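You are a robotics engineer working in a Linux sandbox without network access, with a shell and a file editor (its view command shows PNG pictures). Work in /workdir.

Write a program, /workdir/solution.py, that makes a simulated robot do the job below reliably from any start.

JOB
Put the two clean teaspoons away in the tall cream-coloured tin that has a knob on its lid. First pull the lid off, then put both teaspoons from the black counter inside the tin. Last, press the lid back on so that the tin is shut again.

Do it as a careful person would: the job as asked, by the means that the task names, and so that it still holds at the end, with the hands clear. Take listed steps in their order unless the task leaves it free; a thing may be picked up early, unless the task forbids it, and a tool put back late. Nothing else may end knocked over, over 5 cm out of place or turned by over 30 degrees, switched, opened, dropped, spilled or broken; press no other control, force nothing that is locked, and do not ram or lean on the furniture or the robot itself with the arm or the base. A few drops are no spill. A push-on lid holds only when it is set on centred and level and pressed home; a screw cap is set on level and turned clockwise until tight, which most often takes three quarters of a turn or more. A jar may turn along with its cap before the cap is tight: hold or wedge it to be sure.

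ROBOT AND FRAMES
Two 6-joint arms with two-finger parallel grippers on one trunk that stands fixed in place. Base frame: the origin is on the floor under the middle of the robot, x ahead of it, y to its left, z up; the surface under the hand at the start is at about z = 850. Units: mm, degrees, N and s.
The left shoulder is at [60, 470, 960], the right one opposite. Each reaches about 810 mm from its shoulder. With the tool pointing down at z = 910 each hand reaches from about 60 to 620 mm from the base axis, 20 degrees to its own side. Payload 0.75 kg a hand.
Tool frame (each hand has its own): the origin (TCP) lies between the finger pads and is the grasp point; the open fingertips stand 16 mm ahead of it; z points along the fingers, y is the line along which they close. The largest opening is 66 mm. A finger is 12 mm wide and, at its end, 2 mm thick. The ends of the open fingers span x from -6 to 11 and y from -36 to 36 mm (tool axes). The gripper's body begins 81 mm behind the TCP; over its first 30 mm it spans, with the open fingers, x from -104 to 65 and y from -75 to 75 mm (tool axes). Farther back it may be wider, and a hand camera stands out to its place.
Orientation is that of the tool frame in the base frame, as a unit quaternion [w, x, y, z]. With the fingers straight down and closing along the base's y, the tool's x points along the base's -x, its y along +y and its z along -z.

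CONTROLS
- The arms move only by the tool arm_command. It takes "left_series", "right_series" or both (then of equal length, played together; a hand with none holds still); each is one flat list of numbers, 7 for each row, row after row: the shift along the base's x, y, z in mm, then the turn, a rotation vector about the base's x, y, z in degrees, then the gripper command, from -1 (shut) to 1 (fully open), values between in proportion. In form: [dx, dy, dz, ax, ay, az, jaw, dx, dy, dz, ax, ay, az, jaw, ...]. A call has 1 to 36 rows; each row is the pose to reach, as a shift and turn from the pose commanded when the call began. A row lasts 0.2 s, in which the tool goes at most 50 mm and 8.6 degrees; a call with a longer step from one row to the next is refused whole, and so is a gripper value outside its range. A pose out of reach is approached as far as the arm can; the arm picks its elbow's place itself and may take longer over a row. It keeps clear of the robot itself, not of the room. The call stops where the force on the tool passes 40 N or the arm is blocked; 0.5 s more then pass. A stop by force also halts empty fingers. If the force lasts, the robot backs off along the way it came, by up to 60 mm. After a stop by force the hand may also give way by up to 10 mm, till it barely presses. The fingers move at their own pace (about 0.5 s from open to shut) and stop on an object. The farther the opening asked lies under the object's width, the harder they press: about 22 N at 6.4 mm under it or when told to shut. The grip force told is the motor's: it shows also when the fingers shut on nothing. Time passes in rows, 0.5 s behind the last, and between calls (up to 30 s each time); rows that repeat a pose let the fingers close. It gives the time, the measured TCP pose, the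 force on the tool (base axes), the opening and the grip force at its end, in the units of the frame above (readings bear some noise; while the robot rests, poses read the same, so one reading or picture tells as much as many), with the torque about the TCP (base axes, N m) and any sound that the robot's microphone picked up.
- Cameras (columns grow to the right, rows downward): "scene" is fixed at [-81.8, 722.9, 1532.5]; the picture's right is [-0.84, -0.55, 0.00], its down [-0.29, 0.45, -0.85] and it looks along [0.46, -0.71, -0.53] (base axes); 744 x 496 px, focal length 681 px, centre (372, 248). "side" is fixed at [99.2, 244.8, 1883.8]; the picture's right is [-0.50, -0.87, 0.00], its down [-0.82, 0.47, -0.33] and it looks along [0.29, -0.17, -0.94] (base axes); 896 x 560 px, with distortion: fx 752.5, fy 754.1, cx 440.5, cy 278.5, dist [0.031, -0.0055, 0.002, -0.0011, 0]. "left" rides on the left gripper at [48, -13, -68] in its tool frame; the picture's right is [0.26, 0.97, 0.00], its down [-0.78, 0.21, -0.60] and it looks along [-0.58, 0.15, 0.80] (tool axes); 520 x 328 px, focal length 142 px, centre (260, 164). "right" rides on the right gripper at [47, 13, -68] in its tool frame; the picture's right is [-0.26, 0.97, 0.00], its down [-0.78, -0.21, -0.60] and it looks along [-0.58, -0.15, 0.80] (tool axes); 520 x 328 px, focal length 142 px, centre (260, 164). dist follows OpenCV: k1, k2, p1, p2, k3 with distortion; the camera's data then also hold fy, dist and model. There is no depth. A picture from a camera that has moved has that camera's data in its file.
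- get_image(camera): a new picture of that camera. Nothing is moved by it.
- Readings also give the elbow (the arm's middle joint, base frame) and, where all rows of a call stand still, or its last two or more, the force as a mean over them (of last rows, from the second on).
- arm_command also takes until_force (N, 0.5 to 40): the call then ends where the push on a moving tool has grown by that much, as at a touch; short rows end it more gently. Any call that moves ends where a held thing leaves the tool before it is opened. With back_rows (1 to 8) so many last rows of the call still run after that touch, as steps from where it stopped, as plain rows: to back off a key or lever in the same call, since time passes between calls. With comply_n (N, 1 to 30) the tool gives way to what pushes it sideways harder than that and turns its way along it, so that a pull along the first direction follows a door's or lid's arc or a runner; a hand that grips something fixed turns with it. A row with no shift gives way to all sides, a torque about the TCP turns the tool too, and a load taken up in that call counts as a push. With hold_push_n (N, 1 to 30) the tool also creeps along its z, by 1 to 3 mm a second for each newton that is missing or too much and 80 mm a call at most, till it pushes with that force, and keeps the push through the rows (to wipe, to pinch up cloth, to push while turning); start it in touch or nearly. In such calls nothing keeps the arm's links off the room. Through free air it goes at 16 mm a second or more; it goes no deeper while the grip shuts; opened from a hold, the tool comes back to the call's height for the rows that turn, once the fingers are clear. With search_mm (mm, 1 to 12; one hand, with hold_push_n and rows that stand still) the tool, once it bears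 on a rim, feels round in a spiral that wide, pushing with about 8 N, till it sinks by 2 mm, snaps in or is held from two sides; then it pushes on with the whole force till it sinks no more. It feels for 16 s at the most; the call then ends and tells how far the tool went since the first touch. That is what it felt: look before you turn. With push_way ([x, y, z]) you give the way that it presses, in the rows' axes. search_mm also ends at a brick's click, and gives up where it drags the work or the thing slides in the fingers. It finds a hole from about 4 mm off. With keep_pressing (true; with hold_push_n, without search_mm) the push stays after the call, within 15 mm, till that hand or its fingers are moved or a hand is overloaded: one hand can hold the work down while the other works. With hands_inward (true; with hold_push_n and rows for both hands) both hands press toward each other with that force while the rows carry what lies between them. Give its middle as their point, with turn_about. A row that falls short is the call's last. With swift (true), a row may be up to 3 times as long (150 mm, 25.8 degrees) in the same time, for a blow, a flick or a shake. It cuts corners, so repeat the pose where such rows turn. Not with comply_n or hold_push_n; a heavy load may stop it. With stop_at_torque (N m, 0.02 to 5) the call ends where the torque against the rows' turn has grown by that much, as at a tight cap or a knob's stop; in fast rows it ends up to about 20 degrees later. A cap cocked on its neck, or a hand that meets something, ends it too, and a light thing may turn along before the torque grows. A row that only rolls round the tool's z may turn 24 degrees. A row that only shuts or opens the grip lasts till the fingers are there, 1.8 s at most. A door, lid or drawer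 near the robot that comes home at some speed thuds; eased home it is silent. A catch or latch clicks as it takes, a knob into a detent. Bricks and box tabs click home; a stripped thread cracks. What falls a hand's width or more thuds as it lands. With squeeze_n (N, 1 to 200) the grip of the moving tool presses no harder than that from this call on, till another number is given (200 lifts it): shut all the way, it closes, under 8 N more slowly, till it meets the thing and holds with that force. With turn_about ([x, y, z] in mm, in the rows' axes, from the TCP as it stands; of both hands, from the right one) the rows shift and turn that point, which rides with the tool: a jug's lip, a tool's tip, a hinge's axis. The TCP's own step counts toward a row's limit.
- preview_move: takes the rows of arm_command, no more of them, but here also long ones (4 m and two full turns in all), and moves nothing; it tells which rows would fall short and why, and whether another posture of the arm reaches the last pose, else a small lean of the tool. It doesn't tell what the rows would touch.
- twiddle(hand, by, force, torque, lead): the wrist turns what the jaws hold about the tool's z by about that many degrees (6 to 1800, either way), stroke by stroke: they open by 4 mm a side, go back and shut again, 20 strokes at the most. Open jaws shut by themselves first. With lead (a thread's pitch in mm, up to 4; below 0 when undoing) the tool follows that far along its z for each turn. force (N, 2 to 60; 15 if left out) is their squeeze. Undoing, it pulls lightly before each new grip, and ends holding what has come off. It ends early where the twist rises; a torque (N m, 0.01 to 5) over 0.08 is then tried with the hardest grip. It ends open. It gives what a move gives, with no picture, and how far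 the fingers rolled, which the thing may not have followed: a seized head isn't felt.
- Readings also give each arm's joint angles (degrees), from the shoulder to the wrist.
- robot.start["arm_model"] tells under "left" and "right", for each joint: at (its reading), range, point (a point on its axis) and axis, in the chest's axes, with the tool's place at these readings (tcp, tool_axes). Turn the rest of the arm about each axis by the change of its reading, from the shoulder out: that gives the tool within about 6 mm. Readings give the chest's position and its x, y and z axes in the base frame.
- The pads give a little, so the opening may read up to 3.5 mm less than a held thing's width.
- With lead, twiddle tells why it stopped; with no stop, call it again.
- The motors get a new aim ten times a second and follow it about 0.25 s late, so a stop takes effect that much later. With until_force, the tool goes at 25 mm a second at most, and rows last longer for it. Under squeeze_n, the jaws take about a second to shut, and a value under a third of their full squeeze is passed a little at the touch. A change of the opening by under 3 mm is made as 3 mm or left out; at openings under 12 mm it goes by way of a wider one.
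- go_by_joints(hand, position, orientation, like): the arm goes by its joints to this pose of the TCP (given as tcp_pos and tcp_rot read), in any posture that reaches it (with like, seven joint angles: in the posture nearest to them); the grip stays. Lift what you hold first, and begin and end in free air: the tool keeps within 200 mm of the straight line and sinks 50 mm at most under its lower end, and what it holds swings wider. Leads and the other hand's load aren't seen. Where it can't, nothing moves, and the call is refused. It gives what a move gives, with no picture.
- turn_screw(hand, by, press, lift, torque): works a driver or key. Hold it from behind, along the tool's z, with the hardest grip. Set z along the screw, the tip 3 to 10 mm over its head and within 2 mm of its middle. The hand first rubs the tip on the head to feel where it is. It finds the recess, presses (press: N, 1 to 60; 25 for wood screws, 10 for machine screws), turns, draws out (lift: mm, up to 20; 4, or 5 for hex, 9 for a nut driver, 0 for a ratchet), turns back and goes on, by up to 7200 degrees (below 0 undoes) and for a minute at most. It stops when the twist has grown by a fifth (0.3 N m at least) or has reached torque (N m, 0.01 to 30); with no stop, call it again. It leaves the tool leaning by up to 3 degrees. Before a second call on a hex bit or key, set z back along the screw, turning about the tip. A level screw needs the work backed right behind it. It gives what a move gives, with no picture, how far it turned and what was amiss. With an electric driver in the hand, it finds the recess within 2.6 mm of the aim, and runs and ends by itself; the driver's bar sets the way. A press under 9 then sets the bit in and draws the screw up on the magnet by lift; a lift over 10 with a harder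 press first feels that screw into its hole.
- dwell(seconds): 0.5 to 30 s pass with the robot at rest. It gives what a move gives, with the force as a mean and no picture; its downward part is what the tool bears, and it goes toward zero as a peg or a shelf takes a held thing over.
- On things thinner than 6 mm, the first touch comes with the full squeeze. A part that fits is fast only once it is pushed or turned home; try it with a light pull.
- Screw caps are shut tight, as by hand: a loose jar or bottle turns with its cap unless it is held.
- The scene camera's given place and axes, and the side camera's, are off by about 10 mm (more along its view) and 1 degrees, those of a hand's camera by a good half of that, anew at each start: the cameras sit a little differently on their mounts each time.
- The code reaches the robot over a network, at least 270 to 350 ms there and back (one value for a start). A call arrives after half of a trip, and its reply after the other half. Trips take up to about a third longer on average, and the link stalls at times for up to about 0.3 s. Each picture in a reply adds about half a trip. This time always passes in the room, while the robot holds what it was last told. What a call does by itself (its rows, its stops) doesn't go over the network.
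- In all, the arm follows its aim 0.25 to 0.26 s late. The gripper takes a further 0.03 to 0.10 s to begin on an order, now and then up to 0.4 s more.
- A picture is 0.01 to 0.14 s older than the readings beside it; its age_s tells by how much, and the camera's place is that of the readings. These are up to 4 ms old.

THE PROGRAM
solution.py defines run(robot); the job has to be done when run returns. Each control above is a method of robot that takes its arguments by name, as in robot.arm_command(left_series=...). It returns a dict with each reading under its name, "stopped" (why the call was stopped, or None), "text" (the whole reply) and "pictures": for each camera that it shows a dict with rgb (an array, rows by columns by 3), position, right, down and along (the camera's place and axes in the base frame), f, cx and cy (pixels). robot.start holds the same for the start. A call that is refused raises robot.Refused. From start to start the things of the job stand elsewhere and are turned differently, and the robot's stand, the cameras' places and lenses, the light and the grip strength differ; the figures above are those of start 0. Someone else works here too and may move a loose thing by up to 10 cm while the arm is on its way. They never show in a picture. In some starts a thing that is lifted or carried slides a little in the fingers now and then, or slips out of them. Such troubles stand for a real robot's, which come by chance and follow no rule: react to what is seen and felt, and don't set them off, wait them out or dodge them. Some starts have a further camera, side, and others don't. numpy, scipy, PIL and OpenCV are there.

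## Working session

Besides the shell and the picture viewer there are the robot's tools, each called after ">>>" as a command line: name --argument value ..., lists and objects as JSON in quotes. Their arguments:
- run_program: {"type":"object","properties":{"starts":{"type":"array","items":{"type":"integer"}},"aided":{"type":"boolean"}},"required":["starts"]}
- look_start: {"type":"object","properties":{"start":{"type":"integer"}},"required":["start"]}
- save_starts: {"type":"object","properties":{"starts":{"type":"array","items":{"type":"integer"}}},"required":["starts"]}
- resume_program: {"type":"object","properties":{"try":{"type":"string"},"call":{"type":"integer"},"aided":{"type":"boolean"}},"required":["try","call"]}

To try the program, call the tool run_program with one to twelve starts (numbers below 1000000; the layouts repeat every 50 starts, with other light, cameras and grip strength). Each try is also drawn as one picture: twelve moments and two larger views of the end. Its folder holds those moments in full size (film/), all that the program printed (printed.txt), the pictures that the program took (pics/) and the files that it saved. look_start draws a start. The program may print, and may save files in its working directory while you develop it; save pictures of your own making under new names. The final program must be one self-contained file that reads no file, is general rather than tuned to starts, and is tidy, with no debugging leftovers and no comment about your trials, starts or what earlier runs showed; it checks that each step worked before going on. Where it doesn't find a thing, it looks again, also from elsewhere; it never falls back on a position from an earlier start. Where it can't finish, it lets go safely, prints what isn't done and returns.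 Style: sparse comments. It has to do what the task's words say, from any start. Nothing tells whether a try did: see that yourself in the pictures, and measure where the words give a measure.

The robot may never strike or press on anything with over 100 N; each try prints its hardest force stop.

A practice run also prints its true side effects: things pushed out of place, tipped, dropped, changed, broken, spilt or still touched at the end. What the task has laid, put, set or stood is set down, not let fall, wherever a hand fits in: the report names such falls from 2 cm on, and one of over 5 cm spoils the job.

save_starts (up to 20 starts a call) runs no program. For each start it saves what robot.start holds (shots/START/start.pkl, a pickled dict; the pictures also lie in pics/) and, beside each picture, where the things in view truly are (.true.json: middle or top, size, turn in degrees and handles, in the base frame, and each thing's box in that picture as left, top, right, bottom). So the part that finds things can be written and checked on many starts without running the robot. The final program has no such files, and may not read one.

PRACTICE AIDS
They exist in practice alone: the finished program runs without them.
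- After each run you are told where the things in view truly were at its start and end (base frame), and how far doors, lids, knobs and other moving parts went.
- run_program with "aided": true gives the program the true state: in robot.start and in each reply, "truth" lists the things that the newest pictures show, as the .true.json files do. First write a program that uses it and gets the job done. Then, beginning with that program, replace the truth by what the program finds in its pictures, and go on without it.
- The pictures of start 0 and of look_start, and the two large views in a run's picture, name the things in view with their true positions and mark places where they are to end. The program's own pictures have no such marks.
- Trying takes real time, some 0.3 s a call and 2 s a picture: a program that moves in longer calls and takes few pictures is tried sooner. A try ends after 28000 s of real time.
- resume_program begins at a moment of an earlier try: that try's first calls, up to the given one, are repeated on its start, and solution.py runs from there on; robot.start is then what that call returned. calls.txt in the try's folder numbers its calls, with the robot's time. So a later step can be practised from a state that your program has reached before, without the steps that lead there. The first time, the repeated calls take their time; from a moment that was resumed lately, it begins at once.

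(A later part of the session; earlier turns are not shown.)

```bash
cd /workdir; cat src/h_job.py
```

```text
class Hold:
    """Where the lid sits in a hand, kept up to date by that hand's camera."""

    def __init__(self, arm, eyes, lid):
        self.arm, self.eyes = arm, eyes
        self.origin, self.axis = (lid.origin - arm.p) @ arm.axes, lid.axis @ arm.axes
        self.upright = self.axis if lid.axis[2] < math.cos(math.radians(7)) else UP @ arm.axes
        self.look()
        self.bias = turn(np.degrees(np.cross(self.axis, self.upright)))

    def look(self):
        arm = self.arm
        lid = Round(LID, arm.p + arm.axes @ self.origin, arm.axes @ self.axis)
        view = self.eyes.look(arm.side)
        for slack in (8.0, 3.0):
            lid.fit(view, slack, slack, slack)
        check(self.eyes, lid)  #D
        if arm.width < 12:
            arm.load = NOTHING
            raise Failure("the lid slipped out of the fingers")
        if lid.match > 0.4:
            self.origin, self.axis = (lid.origin - arm.p) @ arm.axes, lid.axis @ arm.axes
        arm.load = (lid.parts()[0][1][::3] - arm.p) @ arm.axes

    def pose(self, origin, lean=np.zeros(3), swing=0.0):
        """The tool's pose that puts the lid's origin at a place, turned by lean from level."""
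        upright = self.bias @ self.axis
        axes = tool_axes(self.arm.azimuth(origin) + swing, math.degrees(math.acos(-upright[2])))
        axes = turn(lean) @ turn(np.degrees(np.cross(axes @ upright, UP))) @ axes
        return origin - axes @ self.origin, axes

    def resting(self, spot, swing):
        """The tool's pose with the lid on the counter: level, or on one edge if only that is in reach."""
        for degrees in sorted(range(-30, 31, 3), key=abs):
            lean = degrees * heading(self.arm.azimuth(spot) + swing + 90)
            p, axes = self.pose(spot + LID_RADIUS * math.sin(math.radians(abs(degrees))) * UP, lean, swing)
            if self.arm.chain.reaches(np.array([p, p + 60 * UP]), axes, reserve=0.6).all():
                return p, axes
        raise Failure("the lid has slid too far in the fingers")


class Watch:
    """One hand keeps an eye on the tin while the other works over it."""

    def __init__(self, arm, eyes, tin):
        self.arm, self.eyes, self.origin = arm, eyes, tin.origin
        self.post = arm.p, arm.axes
        self.first = eyes.look(arm.side)

    def drift(self):
        """How far the tin has slid; None if it has been moved more than a little."""
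        view = self.eyes.look(self.arm.side)
        view.paint(view.hidden, self.origin + revolve([(72.0, -20.0), (72.0, 90.0)]))
        self.first.hidden = view.hidden
        before, now = (Round(TIN, self.origin).fit(shot, 10.0, 0.5, 0.5) for shot in (self.first, view))
        log("    drift", now.origin - before.origin, before.match, now.match, now.support)  #D
        if now.match < 0.7 * before.match or flat_distance(now.origin, before.origin) > 15:
            return None
        return at_height(now.origin - before.origin, 0.0)


class Job:
    PARKED = 0, 330, 20, 190
    PERCHES = [((45, 450, 24), (45, 400, 0), (15, 500, 15)), ((55, 480, 15), (28, 400, 10), (-8, 450, 15))]

    def __init__(self, robot):
        self.link = Link(robot)
        self.arms = [Arm(self.link, side) for side in ("left", "right")]
        self.eyes = Eyes(self.link, self.arms)
        self.room = Room()
        self.plan = Planner(self.arms, self.eyes, self.room)
        self.troubles = (Failure, ValueError, robot.Refused)
        self.perches = itertools.cycle(self.PERCHES)
        self.spoons, self.unsure = [], False  # those on the counter, and whether they have to be sought afresh
        self.stowed, self.shut = 0, True

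    def attempt(self, step, tries=4):
        """Repeats a step until it works; each step begins by looking how things stand."""
        for left in reversed(range(tries)):
            try:
                return step()
            except self.troubles as trouble:
                log("TROUBLE", step.__name__, trouble)  #D
                print("  trouble:", step.__name__, self.link.count, trouble)  #D
                self.clear_hands()
                if not left:
                    raise Failure(str(trouble)) from trouble

    # Getting about

    def travel(self, arm, p, axes):
        if not arm.chain.reaches(p, axes, reserve=1.0):
            raise Failure(f"the {arm.side} hand cannot reach {np.round(p).tolist()}")
        other = self.plan.other(arm)
        if not len(other.load) and self.plan.crowded(arm, p, axes):
            log("  make way")  #D
            self.go(other, *self.perch_pose(other, *self.PARKED))
        self.go(arm, p, axes)

    def go(self, arm, p, axes):
        arm.pursue(lambda: self.plan.route(arm, p, axes, 3.0 if len(arm.load) else 4.5))
        arm.report("travel", p)  #D

    @staticmethod
    def perch_pose(arm, inward, out, tilt, up=145.0):
        """A pose high over the counter, turned by so many degrees toward the robot's middle."""
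        azimuth = -inward * np.sign(arm.shoulder[1])
        return arm.shoulder + out * heading(azimuth) + up * UP, tool_axes(azimuth, tilt)

    def perch(self, arm, *place):
        p, axes = self.perch_pose(arm, *place)
        if np.linalg.norm(arm.p - p) > 15:
            self.travel(arm, p, axes)

    def park(self, *arms):
        for arm in arms:
            self.perch(arm, *self.PARKED)

    def look_at(self, arm, target, swing=0.0, nearest=235):
        if arm.opening < MAX_OPENING:
            arm.grip(MAX_OPENING)
        self.travel(arm, *self.plan.vantage(arm, target, swing, nearest))
        return self.eyes.look(arm.side)

    def clear_hands(self):
        """Lowers whatever is still held onto what lies under it, lets go and draws back."""
        for arm in self.arms:
            with contextlib.suppress(*self.troubles):
                if len(arm.load):
                    depths = np.arange(0.0, 300, 3)
                    gaps = self.plan.gaps(arm, arm.p - depths[:, None] * UP, arm.axes).min(1)
                    arm.move(arm.p - depths[np.argmax(~(gaps > 3))] * UP, step=10.0, free=False)
            with contextlib.suppress(*self.troubles):
                arm.release(max(arm.opening, 44.0))
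                self.park(arm)

    # Finding things

    def tour(self):
        """Views of the counter from both hands and from the fixed cameras."""
        views, perches = [], next(self.perches)
        for arm in self.arms:
            arm.opening = MAX_OPENING
            for place in perches:
                self.perch(arm, *place)
                views.append(self.eyes.look(arm.side))
            self.park(arm)
        return views + [self.eyes.look(name) for name in self.eyes.fixed]

    def circle_tin(self):
        views = []
        for arm in self.arms:
            for swing in (-22, 22):
                with contextlib.suppress(Failure):
                    views.append(self.look_at(arm, self.room.tin - 35 * UP, swing))
            self.park(arm)
        return views

    def spoons_in(self, views, least=0.8):
        for view in views:
            view.paint(view.hidden, self.room.tin + 1.06 * TIN[0][1])
        spoons = distinct([spoon for view in views for spoon in find_spoons(view) if spoon.match > least], 85.0)
        log("spoons", [(s.middle, round(s.yaw), round(s.match, 2)) for s in spoons])  #D
        return spoons

    def spot_tin(self, views):
        tins = [tin.origin for view in views if (tin := find_round(view, (SHUT_TIN, OPEN_TIN), RIM))]
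        if not tins:
            raise Failure("the tin is nowhere to be seen")
        self.room.tin = at_height(np.median(tins, axis=0), RIM)

    def survey(self):
        for arm in self.arms:
            for inward, tilt in ((18, 55), (5, 65), (30, 60)):
                self.perch(arm, inward, 440, tilt, 200)
                if self.eyes.calibrate(arm):
                    break
            self.park(arm)
        views = self.tour()
        self.spot_tin(views)
        self.room.lid = at_height(self.room.tin, LID_SHUT)
        views += self.circle_tin()
        tins = {view: tin for view in views
                if (tin := find_round(view, (SHUT_TIN,), RIM)) and flat_distance(tin.origin, self.room.tin) < 130}
        skews = {arm.side: hand_skew(arm, [(view, tins[view]) for view in tins if view.name == arm.side])
                 for arm in self.arms}
        for arm in self.arms:
            log("skew", arm.side, skews[arm.side].angles)  #D
            arm.chain.skew = skews[arm.side]
        for view in views:
            if view.name in skews:
                view.unskew(skews[view.name])
            elif view in tins:
                view.align(tins[view].origin, self.room.tin)
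            else:
                continue
            self.room.carve(view)
        self.room.forget(self.room.tin, TIN_RADIUS + 30)
        self.spoons = self.spoons_in(views)
        for spoon in self.spoons:
            for point in spoon.spine():
                self.room.forget(point, 30)

    def locate(self, arm, shapes, origin, nearest=235):
        """Looks closely at the tin or the lid where it was last seen, then from other sides."""
        for swing in (0, -25, 25):
            view = self.look_at(arm, origin + shapes[0][0][1].mean(0) / 2, swing, nearest)
            found = max((Round(shape, origin).fit(view, 25.0) for shape in shapes), key=lambda fit: fit.match)
            if found.match < 0.8 or not found.fits(view):
                found = find_round(view, shapes, origin[2])
            if found:
                check(self, found.fit(view, 6.0))  #D
                return found.fit(view, 6.0)
        return None

    def find_tin(self, arm):
        """Whether the tin is open or has the lid on, and where this arm has to seek it."""
        tin = self.locate(arm, (OPEN_TIN, SHUT_TIN), self.room.tin)
        if tin is None:
            self.spot_tin(self.tour())
            raise Failure("the tin is not where it was")
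        self.room.tin = at_height(tin.origin, RIM)
        if tin.shape is SHUT_TIN:
            self.room.lid = at_height(tin.origin, LID_SHUT)
        return tin

    def find_lid(self, arm):
        lid = None if self.room.lid is None else self.locate(arm, (LID,), at_height(self.room.lid, COUNTER))
        if lid is None:
            lids = [lid for view in self.tour() + self.circle_tin()
                    if (lid := find_round(view, (LID,), COUNTER)) and flat_distance(lid.origin, self.room.tin) > 95]
            if not lids:
                raise Failure("the lid is nowhere to be seen")
            lid = max(lids, key=lambda lid: lid.match * lid.support)
        self.room.lid = at_height(lid.origin, COUNTER)
        return lid

    def watch(self, arm):
        """Posts the other hand to watch the tin."""
        other = self.plan.other(arm)
        tin = self.locate(other, (OPEN_TIN, SHUT_TIN), self.room.tin, nearest=320)
        if tin is None:
            raise Failure("the tin is not where it was")
        return Watch(other, self.eyes, tin)

    def drift(self, watch):
        """How far the tin has slid. If it has been moved away, its new place is noted and the step fails."""
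        if np.linalg.norm(watch.arm.p - watch.post[0]) > 10:
            self.go(watch.arm, *watch.post)
        drift = watch.drift()
        if drift is None:
            if tin := find_round(self.eyes.look(watch.arm.side), (OPEN_TIN,), RIM):
                self.room.tin = at_height(tin.origin, RIM)
            raise Failure("the tin has been moved")
        return drift

    # The lid

    def take_lid(self, arm, lid, tilt, swing=0.0):
        """Closes in on the knob by sight and grips it."""
        for back in (70.0, 30.0):
            p, axes = knob_pose(arm, lid.origin + KNOB_RISE * lid.axis, tilt, swing)
            if back > 50:
                self.travel(arm, p - back * axes[:, 2] + 8 * UP, axes)
            else:
                arm.move(p - back * axes[:, 2], axes)
            view = self.eyes.look(arm.side)
            lid = Round(LID, lid.origin, lid.axis).fit(view, 10.0, 6.0, 3.0)
            check(self, lid)  #D
            if lid.match < 0.35 or lid.lacks_knob(view):
                raise Failure("the lid is not where it was")
        arm.settle(*knob_pose(arm, lid.origin + KNOB_RISE * lid.axis, tilt, swing))
        arm.grip(0.0)
        if not 14 < arm.width < 25:
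            raise Failure("the fingers missed the knob")
        self.room.lid = None
        return Hold(arm, self.eyes, lid)

    def leave_lid(self, arm, origin):
        arm.release(MAX_OPENING)
        self.room.lid = origin
        arm.move(arm.p - 50 * arm.axes[:, 2] + 20 * UP, free=False)

    def lay_lid(self, hold, carry):
        arm, carry = carry.arm, self.plan.lid_rest(self.spoons, carry)
        p, axes = hold.resting(carry.spot, carry.swing)
        self.travel(arm, p + 60 * UP, axes)
        hold.look()
        p, axes = hold.resting(carry.spot, carry.swing)
        arm.move(p + 14 * UP, axes, 10.0, free=False)
        arm.touch_down(p, axes)
        arm.relax(0.5)
        self.leave_lid(arm, carry.spot)

    def pull_lid(self, carry):
        arm = carry.arm
        log("carry", arm.side, carry.spot, carry.tilt, carry.swing, carry.cost)  #D
        watch = self.watch(arm)
        lid = Round(LID, self.find_tin(arm).origin + (LID_SHUT - RIM) * UP)
        hold = self.take_lid(arm, lid, carry.tilt)
        start = arm.p
        arm.move(start + 38 * UP, step=6.0, free=False)
        self.shut = False
        try:
            self.drift(watch)
        except Failure:
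            if self.link.lid_sound != "pop":  # the tin has come up with its lid
                arm.move(start, step=6.0, free=False)
                self.leave_lid(arm, at_height(self.room.tin, LID_SHUT))
                raise
        hold.look()
        self.lay_lid(hold, carry)

    def open_tin(self):
        """Ends with the tin seen open and its lid seen on the counter."""
        arm = min(self.arms, key=lambda arm: flat_distance(arm.shoulder, self.room.tin))
        self.park(self.plan.other(arm))
        if self.find_tin(arm).shape is SHUT_TIN:
            carry = self.plan.lid_removal(self.spoons)
            arm = carry.arm
            self.pull_lid(carry)
            if self.find_tin(arm).shape is SHUT_TIN:
                raise Failure("the lid is still on the tin")
        return arm, self.find_lid(arm)

    def seat_lid(self, arm, hold, rim, side):
        """Hooks the lid over the rim on one side, levels it and presses; True once it has snapped home."""
        out = heading(arm.azimuth(rim) + side)
        hook = [(14, 26, 12), (14, 16, 12), (14, 4, 12), (-3, 4, 12), (-6, -7, 0), (0, -8, 0)]
        poses = [hold.pose(rim + shift * out + rise * UP, lean * np.cross(UP, out)) for shift, rise, lean in hook]
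        if not all(arm.chain.reaches(*pose, reserve=0.8) for pose in poses):
            return False
        # A twist under pressure lets a spoon that stands upright slide down.
        press = [(14, 0), (18, 0), (22, 0), (26, 0), (24, 8), (24, 0), (24, -8), (26, 0), (30, 0), (34, 0)]
        presses = [hold.pose(rim - depth * UP, swing=swing) for depth, swing in press]
        poses += [pose for pose in presses if arm.chain.reaches(*pose, reserve=0.8)]
        log("  hook", side)  #D
        arm.move(*poses[0])
        arm.settle(*poses[1])
        lid_check(self, arm, hold, rim)  #D
        self.link.lid_sound = None
        for pose in poses[2:]:
            done = arm.move(*pose, step=4.0, free=False)
            if self.link.lid_sound == "snap":
                return True
            if not done:
                break
        print("  no snap", self.link.count)  #D
        arm.move(*hold.pose(rim + 32 * UP), step=6.0, free=False)
        return False

    def sight_rim(self, arm, tilt):
        """The rim as seen from nearly the posture in which the lid will be set on it."""
        p, axes = knob_pose(arm, self.room.tin + (KNOB_RISE + 5) * UP, tilt)
        self.travel(arm, p - 35 * axes[:, 2] - 45 * heading(arm.azimuth(p)), axes)
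        rim = Round(OPEN_TIN, self.room.tin).fit(self.eyes.look(arm.side), 10.0, 6.0, 3.0)
        check(self, rim)  #D
        return rim.origin if rim.match > 0.6 and rim.support > 40 else self.room.tin

    def pass_lid(self):
        """Moves the lid on the counter, into the reach of a hand that reaches the tin."""
        for view in self.tour() + self.circle_tin():
            if view.tool:
                self.room.carve(view)
        carry = self.plan.lid_relay(self.spoons)
        log("relay", carry.arm.side, carry.spot, carry.tilt, carry.swing, carry.cost)  #D
        self.park(self.plan.other(carry.arm))
        hold = self.take_lid(carry.arm, self.find_lid(carry.arm), carry.tilt, carry.swing)
        carry.arm.move(carry.arm.p + 55 * UP, step=10.0, free=False)
        self.lay_lid(hold, carry)
        self.park(carry.arm)

    def close_tin(self):
        looker, lid = self.open_tin()
        if self.plan.closing_costs(self.room.lid[None])[0] == np.inf:
            self.pass_lid()
            looker, lid = self.open_tin()
        carry = self.plan.lid_return()
        arm = carry.arm
        log("carry", arm.side, carry.spot, carry.tilt, carry.swing, carry.cost)  #D
        if arm is not looker:
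            lid = self.find_lid(arm)
        watch = self.watch(arm)
        self.find_tin(arm)
        rim = self.sight_rim(arm, carry.tilt)
        hold = self.take_lid(arm, lid, carry.tilt, carry.swing)
        try:
            arm.move(arm.p + 55 * UP, step=10.0, free=False)
            self.travel(arm, *hold.pose(rim + 32 * UP))
            for side in (180, 90, -90):
                hold.look()
                if self.seat_lid(arm, hold, rim + self.drift(watch), side):
                    break
            else:
                raise Failure("the lid does not go home")
        except self.troubles:
            if len(arm.load):
                self.lay_lid(hold, carry)
            raise
        self.leave_lid(arm, at_height(rim, LID_SHUT))
        if self.find_tin(arm).shape is not SHUT_TIN or self.link.lid_sound != "snap":
            raise Failure("the lid did not stay on")
        self.shut = True

    # The spoons

    def sight_spoon(self, arm, spoon, search):
        view = self.eyes.look(arm.side)
        across = heading(spoon.yaw + 90)
        guesses = [Spoon(spoon.middle + shift * across, spoon.yaw) for shift in (0, -8, 8, -16, 16, -24, 24)]
        guesses += [seen for seen in (find_spoons(view) if search else [])
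                    if flat_distance(seen.middle, spoon.middle) < 40 and abs(wrap(seen.yaw - spoon.yaw)) < 20]
        seen = max((guess.refitted(view, close=True) for guess in guesses), key=lambda seen: seen.match)
        check(self, seen)  #D
        if seen.match < 0.62:
            raise Failure("a teaspoon is not where it was")
        return seen

    def take_spoon(self, arm, grasp, spoon):
        """Closes in on a spoon by sight and pinches its handle; gives the place where it lay."""
        self.plan.misses.append((grasp, spoon.middle))
        p, axes = grasp.pose(spoon)
        self.travel(arm, over(arm, p, 100), axes)
        arm.opening = SPOON_OPENING
        for look in range(4):
            before, spoon = spoon, self.sight_spoon(arm, spoon, search=not look)
            if look and abs((spoon.middle - before.middle) @ heading(spoon.yaw + 90)) < 6:
                break
            p, axes = grasp.pose(spoon)
            arm.move(p + 30 * UP, axes, 15.0)
        spoon.middle[2] = (spoon.middle[2] + COUNTER) / 2
        p, axes = grasp.pose(spoon)
        arm.move(p + 14 * UP, axes, 7.0)
        arm.touch_down(p, axes)
        arm.relax(0.65)
        arm.grip(0.0)
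        if not 3.0 < arm.width < 14:
            arm.grip(SPOON_OPENING)
            arm.move(over(arm, p, 60), axes, 10.0, free=False)
            raise Failure("the fingers missed a teaspoon")
        self.plan.misses.pop()
        arm.load = grasp.load()
        arm.move(p + 25 * UP, axes, 8.0, free=False)
        arm.move(over(arm, p, 70), axes)
        return spoon

    def lay_spoon(self, arm, grasp, spoon):
        p, axes = grasp.pose(spoon)
        self.travel(arm, over(arm, p, 70), axes)
        arm.move(p + 35 * UP, axes)
        arm.move(p + 16 * UP, axes, 10.0, free=False)
        arm.touch_down(p, axes)
        arm.relax(0.65)
        arm.release(SPOON_OPENING)
        arm.move(p + 35 * UP, axes, 10.0, free=False)
        arm.move(over(arm, p, 70), axes)

    def insert(self, arm, grasp, drop, watch):
        self.travel(arm, self.room.tin + drop.entry, drop.axes)
        tin = self.room.tin + self.drift(watch)
        arm.settle(tin + drop.entry, drop.axes, 3.0, tries=2)
        spoon_check(self, arm)  #D
        arm.move(tin + drop.end, drop.axes, 10.0, free=False)
        spoon_check(self, arm)  #D
        arm.release(grasp.release)
        arm.move(tin + drop.entry, drop.axes, free=False)

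    def stow_spoon(self):
        self.park(*self.arms)
        if self.unsure or not self.spoons:
            found = self.spoons_in(self.tour() + self.circle_tin(), 0.72)
            self.spoons = [spoon for k, spoon in enumerate(found) if self.stowed + k < 2 or spoon.match > 0.8]
        if not self.spoons:
            if self.stowed < 2:
                raise Failure("no teaspoon is to be seen on the counter")
            return
        self.unsure = True
        spoon, *others = self.spoons
        pick = self.plan.pick(spoon, others)
        if pick.stage:
            log("detour", pick.arm.side, pick.grasp, pick.stage.middle, pick.stage.yaw)  #D
            self.take_spoon(pick.arm, pick.grasp, spoon)
            self.lay_spoon(pick.arm, pick.grasp, pick.stage)
            self.park(pick.arm)
            spoon, pick = pick.stage, self.plan.pick(pick.stage, others, detour=False)
        arm, grasp = pick.arm, pick.grasp
        self.find_tin(arm)
        drop = self.plan.drop(arm, grasp)
        if drop is None:
            raise Failure("the tin is out of reach with a teaspoon")
        log("stow", arm.side, grasp, drop.cost)  #D
        watch = self.watch(arm)
        spoon = self.take_spoon(arm, grasp, spoon)
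        try:
            self.insert(arm, grasp, drop, watch)
        except self.troubles:
            if len(arm.load):
                self.lay_spoon(arm, grasp, self.plan.put_back(arm, grasp, spoon, others))
            elif flat_distance(arm.p, self.room.tin + drop.end) < 60:
                self.stowed += 1
            raise
        self.stowed += 1
        self.find_tin(arm)
        self.spoons = distinct(others + self.spoons_in([self.eyes.look(side) for side in self.eyes.mounts]), 85.0)
        self.unsure = len(self.spoons) > len(others)

    def work(self):
        self.attempt(self.survey, 3)
        self.attempt(self.open_tin)
        try:
            for _ in range(5):
                if self.spoons or self.stowed < 2:
                    self.attempt(self.stow_spoon, 5)
        finally:
            self.attempt(self.close_tin)
            self.clear_hands()


def run(robot):
    job = Job(robot)
    try:
        job.work()
    except Failure as failure:
        print(f"Stopped: {failure}.")
    if job.spoons or job.stowed < 2:
        print("Not done: the teaspoons are not both in the tin.")
    if not job.shut:
        print("Not done: the tin is not shut.")
```

```bash
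cd /workdir; cat src/a_head.py src/b_arm.py
```

```text
"""Put both teaspoons into the cream tin: pull the lid, stow the spoons, press the lid home."""
import contextlib
import itertools
import math
import re
from dataclasses import dataclass

import cv2
import numpy as np
from scipy import ndimage
from scipy.optimize import least_squares
from scipy.spatial.transform import Rotation

UP = np.array([0.0, 0.0, 1.0])
COUNTER = 850.0
TIN_RADIUS, TIN_HEIGHT = 53.0, 135.0
RIM = COUNTER + TIN_HEIGHT
LID_RADIUS = 56.0
KNOB_RISE = 39.0  # middle of the knob over the lid's lower edge
LID_SHUT = RIM - 14.0  # height of that edge on the shut tin
SPOON_LENGTH = 140.0
FINGERTIP = np.array([3.5, 0.0, 16.0])
MAX_OPENING, SPOON_OPENING = 66.0, 32.0
NOTHING = np.zeros((0, 3))


class Failure(Exception):
    """A step did not work."""


def unit(v):
    return v / np.linalg.norm(v, axis=-1, keepdims=True)


def turn(vector):
    return Rotation.from_rotvec(np.reshape(vector, (-1, 3)), degrees=True).as_matrix().reshape(*np.shape(vector), 3)


def turn_vector(matrix):
    return Rotation.from_matrix(matrix).as_rotvec(degrees=True)


def heading(degrees):
    angle = np.radians(degrees)
    return np.stack([np.cos(angle), np.sin(angle), 0.0 * angle], -1)


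def bearing(v):
    return np.degrees(np.arctan2(v[..., 1], v[..., 0]))


def wrap(degrees):
    return (degrees + 180.0) % 360.0 - 180.0


def at_height(p, z):
    return np.array([p[0], p[1], z], float)


def flat_distance(a, b):
    return np.linalg.norm(np.subtract(a, b)[..., :2], axis=-1)


def tool_axes(azimuth, tilt):
    """Fingers leaning by tilt from straight down toward azimuth, and closing level."""
    z = math.sin(math.radians(tilt)) * heading(azimuth) - math.cos(math.radians(tilt)) * UP
    y = heading(azimuth + 90.0)
    return np.stack([np.cross(y, z), y, z], -1)


class Skew:
    """How a hand is truly turned from its reading: about the arm's heading, across it, and about the fingers."""

    def __init__(self, shoulder, angles=(0.0, 0.0, 0.0)):
        self.shoulder, self.angles = shoulder, angles
        self.roll = turn(angles[2] * UP)

    def lean(self, p):
        out = heading(bearing(p - self.shoulder))
        return turn(self.angles[0] * out + self.angles[1] * np.cross(UP, out))

    def true(self, p, axes):
        return self.lean(p) @ axes @ self.roll

    def read(self, p, axes):
        return np.swapaxes(self.lean(p), -1, -2) @ axes @ self.roll.T


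class Chain:
    """Kinematics of one arm: shoulder yaw and pitch, elbow bend, and the wrist's roll, bend and roll."""

    LOWEST = np.array([-120.0, -60.0, 30.0, -165.0, 10.0, -166.0])
    HIGHEST = np.array([120.0, 77.0, 150.0, 165.0, 122.0, 166.0])
    RESERVE = np.array([5.0, 2.0, 14.0, 7.0, 4.0, 7.0])  # beyond what plans may use, for corrections
    EASY_BEND = 44.0  # with a straighter elbow the joints' friction reads as a large force

    def __init__(self, model, chest):
        points = np.array(model["point"]) + chest
        self.shoulder, elbow, wrist = points[1], points[3], points[5]
        self.upper = np.linalg.norm(elbow - self.shoulder)
        self.fore = np.linalg.norm(wrist - elbow)
        self.hand = np.linalg.norm(np.array(model["tcp"]) + chest - wrist)
        self.skew = Skew(self.shoulder)

    def reading(self, q):
        """The tool's pose as the motors tell it."""
        upper = Rotation.from_euler("ZY", q[..., :2], degrees=True).as_matrix()
        fore = upper @ turn(q[..., 2:3] * [0.0, 1.0, 0.0])
        axes = fore @ Rotation.from_euler("ZYZ", q[..., 3:], degrees=True).as_matrix()
        wrist = self.shoulder + self.upper * upper[..., 2] + self.fore * fore[..., 2]
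        return wrist + self.hand * axes[..., 2], axes

    def forward(self, q):
        p, axes = self.reading(q)
        return p, self.skew.true(p, axes)

    def links(self, p, axes):
        """Elbow and wrist for tool poses; the elbow is NaN out of reach."""
        wrist = p - self.hand * self.skew.read(p, axes)[..., 2]
        length = np.linalg.norm(wrist - self.shoulder, axis=-1, keepdims=True)
        line = (wrist - self.shoulder) / length
        along = (self.upper ** 2 - self.fore ** 2 + length ** 2) / (2 * length)
        with np.errstate(invalid="ignore"):
            rise = np.sqrt(self.upper ** 2 - along ** 2)
        return self.shoulder + along * line + rise * unit(UP - line[..., 2:] * line), wrist

    def inverse(self, p, axes):
        def between(a, b, about):
            return np.degrees(np.arctan2((np.cross(a, b) * about).sum(-1), (a * b).sum(-1)))

        elbow, wrist = self.links(p, axes)
        axes = self.skew.read(p, axes)
        upper, fore, hand = elbow - self.shoulder, unit(wrist - elbow), axes[..., 2]
        side, bend = unit(np.cross(UP, wrist - self.shoulder)), unit(np.cross(fore, hand))
        return np.stack([between(heading(90.0), side, UP), between(UP, upper, side), between(upper, fore, side),
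                         between(side, bend, fore), between(fore, hand, bend), between(bend, axes[..., 1], hand)], -1)

    def reaches(self, p, axes, reserve=0.0):
        q = self.inverse(p, axes)
        return ((q > self.LOWEST - reserve * self.RESERVE) & (q < self.HIGHEST + reserve * self.RESERVE)).all(-1)

    def stretch(self, p, axes):
        return np.maximum(self.EASY_BEND - self.inverse(p, axes)[..., 2], 0)


class Link:
    """The robot's controls together with its newest readings."""

    def __init__(self, robot):
        self.robot = robot
        self.readings = dict(robot.start)
        self.lid_sound = None  # the lid pops as it comes off and snaps as it goes home
        self.count = 0  #D

    def call(self, control, **arguments):
        reply = getattr(self.robot, control)(**arguments)
        self.readings.update(reply)
        self.lid_sound = [self.lid_sound, *re.findall("pop|snap", str(reply.get("heard")))][-1]
        self.count += 1  #D
        if reply.get("heard") or reply.get("stopped"): log("  !!", reply.get("heard"), reply.get("stopped"))  #D
        return reply


class Arm:
    """Moves one hand, making up for how far its soft joints trail their command."""

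    def __init__(self, link, side):
        self.link, self.side = link, side
        self.chain = Chain(link.readings["arm_model"][side], np.array(link.readings["chest position"], float))
        self.shoulder = self.chain.shoulder
        self.lag = np.array([[0.15, 2.35, 0.8, 0.2, 0.35, 0.2],  # of a falling angle
                             [-0.15, 0.2, 0.0, -0.2, -0.15, -0.2]])  # of a rising one
        self.opening = MAX_OPENING
        self.load = NOTHING  # points of what the hand holds, in the tool frame
        self.command, self.in_step = self.reading, False

    def read(self, name):
        return self.link.readings[f"{self.side}_{name}"]

    @property
    def p(self):
        return np.array(self.read("tcp_pos"), float)

    @property
    def reading(self):
        w, x, y, z = self.read("tcp_rot")
        return self.p, Rotation.from_quat([x, y, z, w]).as_matrix()

    @property
    def axes(self):
        return self.chain.skew.true(*self.reading)

    @property
    def q(self):
        return self.chain.inverse(self.p, self.axes)

    @property
    def commanded(self):
        return self.chain.inverse(self.command[0], self.chain.skew.true(*self.command))

    @property
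    def width(self):
        return float(self.read("grip_width"))

    def azimuth(self, point):
        return bearing(point - self.shoulder)

    def sync(self):
        """Makes the commanded pose known again, by commanding one in which the arm stays where it is."""
        self.command, self.in_step = self.reading, False
        p, axes = self.chain.reading(self.q - self.lag.mean(0) * self.weight(self.q))
        x, y, z, w = Rotation.from_matrix(axes).as_quat().tolist()
        with contextlib.suppress(self.link.robot.Refused):
            reply = self.link.call("go_by_joints", hand=self.side, position=p.tolist(), orientation=[w, x, y, z],
                                   like=self.read("joint angles"))
            self.command, self.in_step = (p, axes), not reply["stopped"]
        self.report("sync", self.command[0])  #D

    def send(self, poses):
        """Plays commanded poses; False where the robot stopped them."""
        rows, last = [], self.command
        for p, axes in poses:
            swing = turn_vector(axes @ last[1].T)
            count = math.ceil(max(np.linalg.norm(p - last[0]) / 48, np.linalg.norm(swing) / 8.2, 1))
            rows += [(last[0] + (p - last[0]) * k / count, turn(swing * k / count) @ last[1])
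                     for k in range(1, count + 1)]
            last = p, axes
        jaw = 2 * self.opening / MAX_OPENING - 1
        for first in range(0, len(rows), 36):
            part = rows[first:first + 36]
            series = [[*(p - self.command[0]), *turn_vector(axes @ self.command[1].T), jaw] for p, axes in part]
            reply = self.link.call("arm_command", **{f"{self.side}_series": np.ravel(series).tolist()})
            if reply["stopped"]:
                self.sync()
                if "left the tool" in reply["stopped"]:
                    self.load = NOTHING
                    raise Failure(f"something slipped out of the {self.side} hand")
                return False
            self.command = part[-1]
        return True

    def weight(self, q):
        """How a posture scales the lag: the shoulder's grows with the reach."""
        upper, fore = np.radians([q[1], q[1] + q[2]])
        reach = self.chain.upper * math.sin(upper) + self.chain.fore * math.sin(fore)
        return np.array([1.0, (reach + 80) / 500, 1.0, 1.0, 1.0, 1.0])

    def follow(self, path, free=True):
        """Runs through joint postures; in free air it learns the lag from where it ends."""
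        reference = self.q
        lag = (reference - self.commanded) / self.weight(reference)
        way, poses = np.full(6, -1), []
        if not free or np.abs(lag - self.lag.mean(0)).max() > 2.5:
            lag = np.clip(lag, self.lag[1], self.lag[0])
        for q in path:
            moved = np.abs(q - reference) > 0.04
            way = np.where(moved, q > reference, way)
            lag = np.where(moved, np.where(q > reference, self.lag[1], self.lag[0]), lag)
            reference = np.where(moved, q, reference)
            poses.append(self.chain.reading(q - lag * self.weight(q)))
        done = self.send(poses)
        if done and free and np.linalg.norm(self.p - self.chain.reading(path[-1])[0]) > 22:
            raise Failure(f"the {self.side} hand has met something")
        if done and free and self.in_step:
            with open("lag.txt", "a") as f: print(int(self.side == "left"), len(self.load), *np.round(self.q, 2), *way, *np.round(self.q - self.commanded, 3), *np.round(path[-1] - path[0], 2), *np.round(self.q - path[-1], 3), *self.read("wrist_force"), file=f)  #D
            error = np.clip(self.q - path[-1], -0.5, 0.5)
            for joint in np.flatnonzero(way >= 0):
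                self.lag[way[joint], joint] += 0.5 * error[joint]
            self.lag[0] = np.maximum(self.lag[0], self.lag[1])
        return done

    def line(self, p, axes, step):
        """Postures along a straight line, easing into its end."""
        p0, axes0 = self.p, self.axes
        swing = turn_vector(axes @ axes0.T)
        count = math.ceil(max(np.linalg.norm(p - p0) / step, np.linalg.norm(swing) / 6.0, 1))
        parts = np.append(np.arange(1, count), [count - 0.3, count]) / count
        return self.chain.inverse(p0 + parts[:, None] * (p - p0), turn(parts[:, None] * swing) @ axes0)

    def pursue(self, plan, free=True):
        """Follows planned postures. A stretched arm's friction can pass for a force, so it goes on while it gains."""
        if not self.in_step:
            self.sync()
        for _ in range(12 if free else 3):
            before, path = self.p, plan()
            if np.isnan(path).any():
                raise Failure(f"the {self.side} hand cannot reach far enough")
            if self.follow(path, free):
                return True
            if self.q[2] > Chain.EASY_BEND + 8 or np.linalg.norm(self.p - before) < 1.5:
                break
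        if free:
            raise Failure(f"the {self.side} arm was stopped")
        return False

    def move(self, p, axes=None, step=20.0, free=True):
        """Goes straight; False if something was in the way."""
        axes = self.axes if axes is None else axes
        done = self.pursue(lambda: self.line(p, axes, step), free)  #D
        self.report("move", p)  #D
        return done  #D
        #F return self.pursue(lambda: self.line(p, axes, step), free)

    def settle(self, p, axes, tolerance=1.0, step=10.0, tries=4):
        for _ in range(tries):
            self.move(p, axes, step)
            if np.linalg.norm(self.p - p) < tolerance:
                return

    def touch_down(self, p, axes, most=24.0):
        """Goes down to a pose and on, until the hand stops sinking."""
        height = p[2] + 7
        while height > p[2] - most:
            before = self.p[2]
            height = min(height, before) - 3
            done = self.move(at_height(p, height), axes, 5.0, free=False)
            if not done or (before - self.p[2] < 1.3 and self.p[2] - height > 3.2):
                return
        raise Failure(f"the {self.side} hand did not come to rest on the counter")

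    def relax(self, share):
        """Stops pushing on what the hand touches; with a share near 1 the arm is about to rise."""
        parts = np.array([0.5, share, share, 0.5, 0.5, 0.5])
        lag = (parts * self.lag[0] + (1 - parts) * self.lag[1]) * self.weight(self.q)
        self.send([self.chain.reading(self.q - lag)] * 2)
        self.report("relax")  #D

    def grip(self, opening):
        self.opening = opening
        self.send([self.command] * 2)
        self.report("grip")  #D

    def release(self, opening):
        self.load = NOTHING
        self.grip(opening)

    def report(self, tag, goal=None):  #D
        log(f"[{self.link.count}] {self.side[0]} {tag} t={self.link.readings['t']} p={self.p} err={None if goal is None else self.p - goal} tilt={math.degrees(math.acos(min(1, -self.axes[2, 2]))):.1f} F={self.read('wrist_force')} w={self.width} e={np.round(self.q - self.commanded, 2).tolist()}")  #D
```

```bash
cd /workdir; cat src/f_room.py; cat tmp/r26.py tmp/r21.py tmp/x_relay.py tmp/r15.py; cat build.sh
```

```text
def surface(corners, spacing=16.0):
    """Points all over the faces of a box."""
    low, high = corners.min(0), corners.max(0)
    points = box(*(np.linspace(a, b, math.ceil((b - a) / spacing) + 1) for a, b in zip(low, high)))
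    return points[((points == low) | (points == high)).any(1)]


HAND = np.vstack([surface(block) for block in HAND_BLOCKS])


def finger_points(opening):
    rings = np.stack([finger_hull(opening, side).reshape(4, 4, 3) for side in (1, -1)])
    parts = np.linspace(0.0, 1.0, 4)[:, None, None, None, None]
    return ((1 - parts) * rings[:, :-1] + parts * rings[:, 1:]).reshape(-1, 3)


def placed(points, p, axes):
    """Points of the tool frame in the base frame, for one pose or many."""
    return p[..., None, :] + points @ np.swapaxes(axes, -1, -2)


def post_gap(points, centre, radius, top, hollow=False):
    """Distance from a cylinder that stands on the counter; below zero inside it."""
    out, above = flat_distance(points, centre) - radius, points[..., 2] - top
    out = np.abs(out) if hollow else out
    return np.hypot(np.maximum(out, 0), np.maximum(above, 0)) + np.minimum(np.maximum(out, above), 0)


def rod_gap(points, a, b):
    part = np.clip((points - a) @ (b - a) / ((b - a) @ (b - a)), 0, 1)
    return np.linalg.norm(points - a - part[..., None] * (b - a), axis=-1)


class Room:
    """What is in the way: the tin, its lid, and all space through which no view has seen bare counter."""

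    CELL = 8.0

    def __init__(self):
        self.cells = grid(np.arange(272.0, 900, self.CELL), np.arange(-800.0, 801, self.CELL),
                          np.arange(COUNTER + 4, COUNTER + 165, self.CELL))
        self.seen, self.empty = np.zeros((2, *self.cells.shape[:3]), bool)
        self.space = np.zeros(self.cells.shape[:2])  # radius of bare counter that one view showed about each place
        self.distance = None
        self.tin = None
        self.lid = None  # its lower edge's middle, while it is not in a hand

    @staticmethod
    def things(view):
        """The pixels that are brighter, more coloured or more speckled than the counter."""
        def solid(mask):
            mask = cv2.morphologyEx(mask.astype(np.uint8) | view.hidden, cv2.MORPH_CLOSE, disc(6))
            _, patches, stats, _ = cv2.connectedComponentsWithStats(1 - mask)
            return mask | (stats[patches, cv2.CC_STAT_AREA] < 1200)

        plain = (view.bright > 1.7) | (np.abs(view.warm) > 0.3) | (np.abs(view.green) > 0.12)
        plain = cv2.morphologyEx(plain.astype(np.uint8), cv2.MORPH_OPEN, disc(1))
        level = np.log(view.bright)
        fine, coarse = (cv2.GaussianBlur(level, (0, 0), blur) for blur in (0.7, 2.0))
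        grain = ndimage.median_filter(np.abs(fine - coarse), 9)
        speckled = grain > 2.4 * np.median(grain[(view.hidden == 0) & (np.abs(level) < 0.27)])
        speckled = cv2.morphologyEx(speckled.astype(np.uint8), cv2.MORPH_OPEN, disc(2))
        return cv2.dilate(solid(plain), disc(2)) | cv2.erode(solid(plain | speckled), disc(2))

    def carve(self, view):
        thing = self.things(view)
        uv = view.project(self.cells)
        shown = view.shows(uv) & (np.linalg.norm(self.cells - view.position, axis=-1) < 4.2 * view.focal[0])
        cell = np.rint(uv[shown]).astype(int)
        empty = np.zeros_like(shown)
        empty[shown] = thing[cell[:, 1], cell[:, 0]] == 0
        self.seen |= shown & (view.tool is not None)
        self.empty |= empty
        space = ndimage.distance_transform_edt(np.pad(empty[..., 0], 1))[1:-1, 1:-1]
        self.space = np.maximum(self.space, self.CELL * space)
        self.distance = None

    def forget(self, centre, radius):
        self.empty[flat_distance(self.cells[:, :, 0], centre) < radius] = True
        self.distance = None

    def clutter(self):
        """Cells of the things that stand up from the counter, with what overhangs their foot."""
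        doubtful = self.seen & ~self.empty
        filled = np.logical_and.accumulate(doubtful, axis=2)
        filled &= ndimage.binary_opening(filled[..., 3], np.ones((2, 2)))[..., None]
        return ndimage.binary_dilation(filled, np.ones((3, 3, 1)), iterations=2, mask=doubtful)

    def spots(self, stride):
        return self.cells[::stride, ::stride, 0].reshape(-1, 3) - 4 * UP

    def nearest_cell(self, points):
        inside = np.clip(np.nan_to_num(points), self.cells[0, 0, 0], self.cells[-1, -1, -1])
        index = np.rint((inside - self.cells[0, 0, 0]) / self.CELL).astype(int)
        return tuple(np.moveaxis(index, -1, 0)), np.linalg.norm(points - inside, axis=-1)

    def bare(self, points):
        """Radius of bare counter about places on it."""
        return np.minimum(self.space[self.nearest_cell(points)[0][:2]], self.tin_gap(points))

    def clutter_gap(self, points):
        if self.distance is None:
            clutter = self.clutter()
            self.distance = self.CELL * np.where(clutter, 0.5 - ndimage.distance_transform_edt(clutter),
                                                 ndimage.distance_transform_edt(~clutter) - 0.5)
        cell, beyond = self.nearest_cell(points)
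        return np.where(beyond > 0, np.hypot(np.maximum(self.distance[cell], 0), beyond), self.distance[cell])

    def tin_gap(self, points, hollow=False):
        """Distance from the tin and from its lid."""
        gap = np.full(points.shape[:-1], np.inf)
        if self.tin is not None:
            gap = post_gap(points, self.tin, TIN_RADIUS, RIM, hollow)
        if self.lid is not None:
            gap = np.minimum(gap, post_gap(points, self.lid, LID_RADIUS, self.lid[2] + 24))
            gap = np.minimum(gap, post_gap(points, self.lid, 10.0, self.lid[2] + 44))
        return gap

    def gap(self, points):
        return np.minimum(self.clutter_gap(points), self.tin_gap(points))


exec(open('/workdir/tmp/r15.py').read().split("if __name__=='__main__':\n    P")[0])
E,v=replay(sorted(glob.glob('runs/044_start329/v*.pkl'))[-1]); a=E.arms[0]; a.chain.skew=Skew(a.shoulder); c=a.chain
print(c.upper,c.fore,c.hand)
for rise in (28,10,-26):
  for res in (0.7,1.0):
    print(rise,res,[(t,max(D for D in range(500,830) if c.reaches(*knob_pose(a,at_height(a.shoulder+D*heading(-35),RIM+KNOB_RISE+rise),t),reserve=res))) for t in (54,60,63,66,72,78,84)])
for t in (57,60,63,66,69):
    p,axes=knob_pose(a,np.array([600,300,889.]),t); print(t,placed(HAND,p,axes)[:,2].min()-850)
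import math
o=[]
for s in range(50):
    t=[t for t in truth(s) if t['name']=='tea canister'][0]['centre']
    o.append((s,round(math.hypot(t[0]-60,t[1]-470)),round(math.hypot(t[0]-60,t[1]+470)),t))
print([x[:3] for x in o if 735<max(x[1:3])<800])
rng=np.random.default_rng(0); T=np.array([x[3] for x in o])[rng.integers(50,size=20000)]+rng.uniform(50,100,(20000,1))*heading(rng.uniform(0,360,20000))
D=np.minimum(flat_distance(T,[60,470,0]),flat_distance(T,[60,-470,0])); print([(d,(D>d).mean().round(3)) for d in range(720,800,10)])
exec(open('/workdir/tmp/r15.py').read().split("if __name__=='__main__':\n    P")[0])
import time
rng=np.random.default_rng(0)
tot=np.zeros(4,int)
for d in sorted(glob.glob('runs/039*')):
    P,sp=real(d); R=P.room; tin0=R.tin.copy()
    R.lid=at_height(R.tin,LID_SHUT); c=P.lid_removal(sp); R.lid=c.spot
    foot=R.clutter().any(2); xy=R.cells[:,:,0]
    fresh=np.minimum(8*ndimage.distance_transform_edt(~foot)-6, xy[...,0]-(sp[0].middle[0]-150))
    near=(flat_distance(xy,tin0)<260)
    R.space=np.where(near,np.maximum(R.space,fresh),R.space)
    out=''
    for k in range(16):
        R.tin=tin0+rng.uniform(40,100)*heading(k*22.5)
        if R.clutter_gap(at_height(R.tin,880))<60 or flat_distance(R.tin,R.lid)<115: out+=' '; continue
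        if not P.tin_holds(): out+='X'; tot[0]+=1; continue
        if P.closing_costs(R.lid[None])[0]<np.inf: out+='.'; tot[1]+=1; continue
        try:
            t=time.time(); r=P.lid_relay([]); s=P.lid_rest([],r); out+='r'; tot[2]+=1
        except Failure: out+='F'; tot[3]+=1
    print(d,tin0[:2],c.arm.side,c.spot[:2],out,flush=True)
print(tot)


_holds = Planner.tin_holds
_close = Job.close_tin
_ONLY = []
def _tin_holds(self):
    return {k: v for k, v in _holds(self).items() if not _ONLY or k[0] is _ONLY[0]}
def _close_tin(self):
    if not _ONLY:
        _ONLY.append(self.plan.other(self.plan.lid_return().arm))
        print("only", _ONLY[0].side, "closing cost", self.plan.closing_costs(self.room.lid[None]))
    return _close(self)
Planner.tin_holds = _tin_holds
Job.close_tin = _close_tin
exec(open('/workdir/tmp/r12.py').read().split("if __name__")[0])
def real(d):
    R,V,sp=room_of(d)
    E,v=replay(sorted(glob.glob(d+'/v*.pkl'))[-1])
    for a in E.arms:
        az=0; p=a.shoulder+330*heading(az)+190*UP; q=Rotation.from_matrix(a.chain.skew.read(p,tool_axes(0,20))).as_quat()
        a.link.readings[a.side+'_tcp_pos']=p; a.link.readings[a.side+'_tcp_rot']=[q[3],*q[:3]]
    return Planner(E.arms,E,R),sp
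def pic(R,sp,k=5):
    H=R.clutter(); H=np.where(H.any(2),(H.shape[2]-H[...,::-1].argmax(2))*8,0); im=np.zeros((*H.shape,3),np.uint8); im[...,1]=np.clip(R.space*1.2,0,150); im[R.space>=70,2]=255; im[H>0]=np.stack([255+0*H,255-H*1.5,0*H],-1)[H>0]
    im=cv2.resize(im[::-1,::-1],None,fx=k,fy=k,interpolation=cv2.INTER_NEAREST)
    px=lambda c:(int((804-c[1])*k/8),int((900-c[0])*k/8))
    sh=sp[0].middle-[410,200,850]
    for c,r,h in (((330,0),37,110),((350,-360),45,46),((598,-412),60,90),((750,500),80,68),((340,-215),25,68)):
        cv2.circle(im,px(np.array([*c,850.])+sh),int(r*k/8),(255,255,255),1)
    cv2.circle(im,px(R.tin),int(53*k/8),(255,255,0),2)
    for s in sp: cv2.line(im,px(s.place(0)),px(s.place(140)),(255,255,255),2)
    return im,px
if __name__=='__main__':
    P,sp=real('runs/028_start125'); R=P.room; im,px=pic(R,sp,8)
    a=P.arms[1]; S=R.spots(3)
    for s in S[R.bare(S)>=66]:
        g,sw=P.lid_approach(a,s,48)
        if g>-1e3: cv2.putText(im,f'{g:.0f}',(px(s)[0]-8,px(s)[1]+4),0,.38,(255,255,255))
    mont([im[:,400:]],1,'tmp/s.png')
#!/bin/bash
cd /workdir; cat src/a_head.py src/dbg.py $(ls src/[b-y]_*.py) "$@" > solution.py
```

```bash
cd /workdir; sed -i 's/max(D for D in range(500,830) if c.reaches(\(.*\),reserve=res))) for t/max((D for D in range(500,830) if c.reaches(\1,reserve=res)),default=0)) for t/' tmp/r26.py; python3 tmp/r26.py
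```

```text
305.8708877941801 300.0020166598885 199.803128103641
28 0.7 [(54, 718), (60, 736), (63, 745), (66, 752), (72, 766), (78, 777), (84, 0)]
28 1.0 [(54, 722), (60, 740), (63, 748), (66, 756), (72, 769), (78, 780), (84, 788)]
10 0.7 [(54, 725), (60, 742), (63, 750), (66, 758), (72, 770), (78, 781), (84, 0)]
10 1.0 [(54, 728), (60, 746), (63, 754), (66, 761), (72, 774), (78, 784), (84, 792)]
-26 0.7 [(54, 736), (60, 752), (63, 760), (66, 766), (72, 778), (78, 787), (84, 0)]
-26 1.0 [(54, 739), (60, 756), (63, 763), (66, 770), (72, 781), (78, 790), (84, 0)]
57 24.03787916840554
60 19.30642496536484
63 14.628949482610437
66 10.018273355313113
69 5.487034126254002
[(5, 669, 795), (9, 645, 788), (11, 739, 672), (16, 654, 759), (24, 781, 693), (25, 799, 605), (29, 783, 684), (31, 670, 746), (38, 687, 751), (40, 691, 778), (43, 764, 636), (44, 787, 690), (46, 758, 668), (47, 614, 784), (49, 679, 767)]
[(720, np.float64(0.144)), (730, np.float64(0.102)), (740, np.float64(0.065)), (750, np.float64(0.035)), (760, np.float64(0.015)), (770, np.float64(0.006)), (780, np.float64(0.002)), (790, np.float64(0.0))]
```

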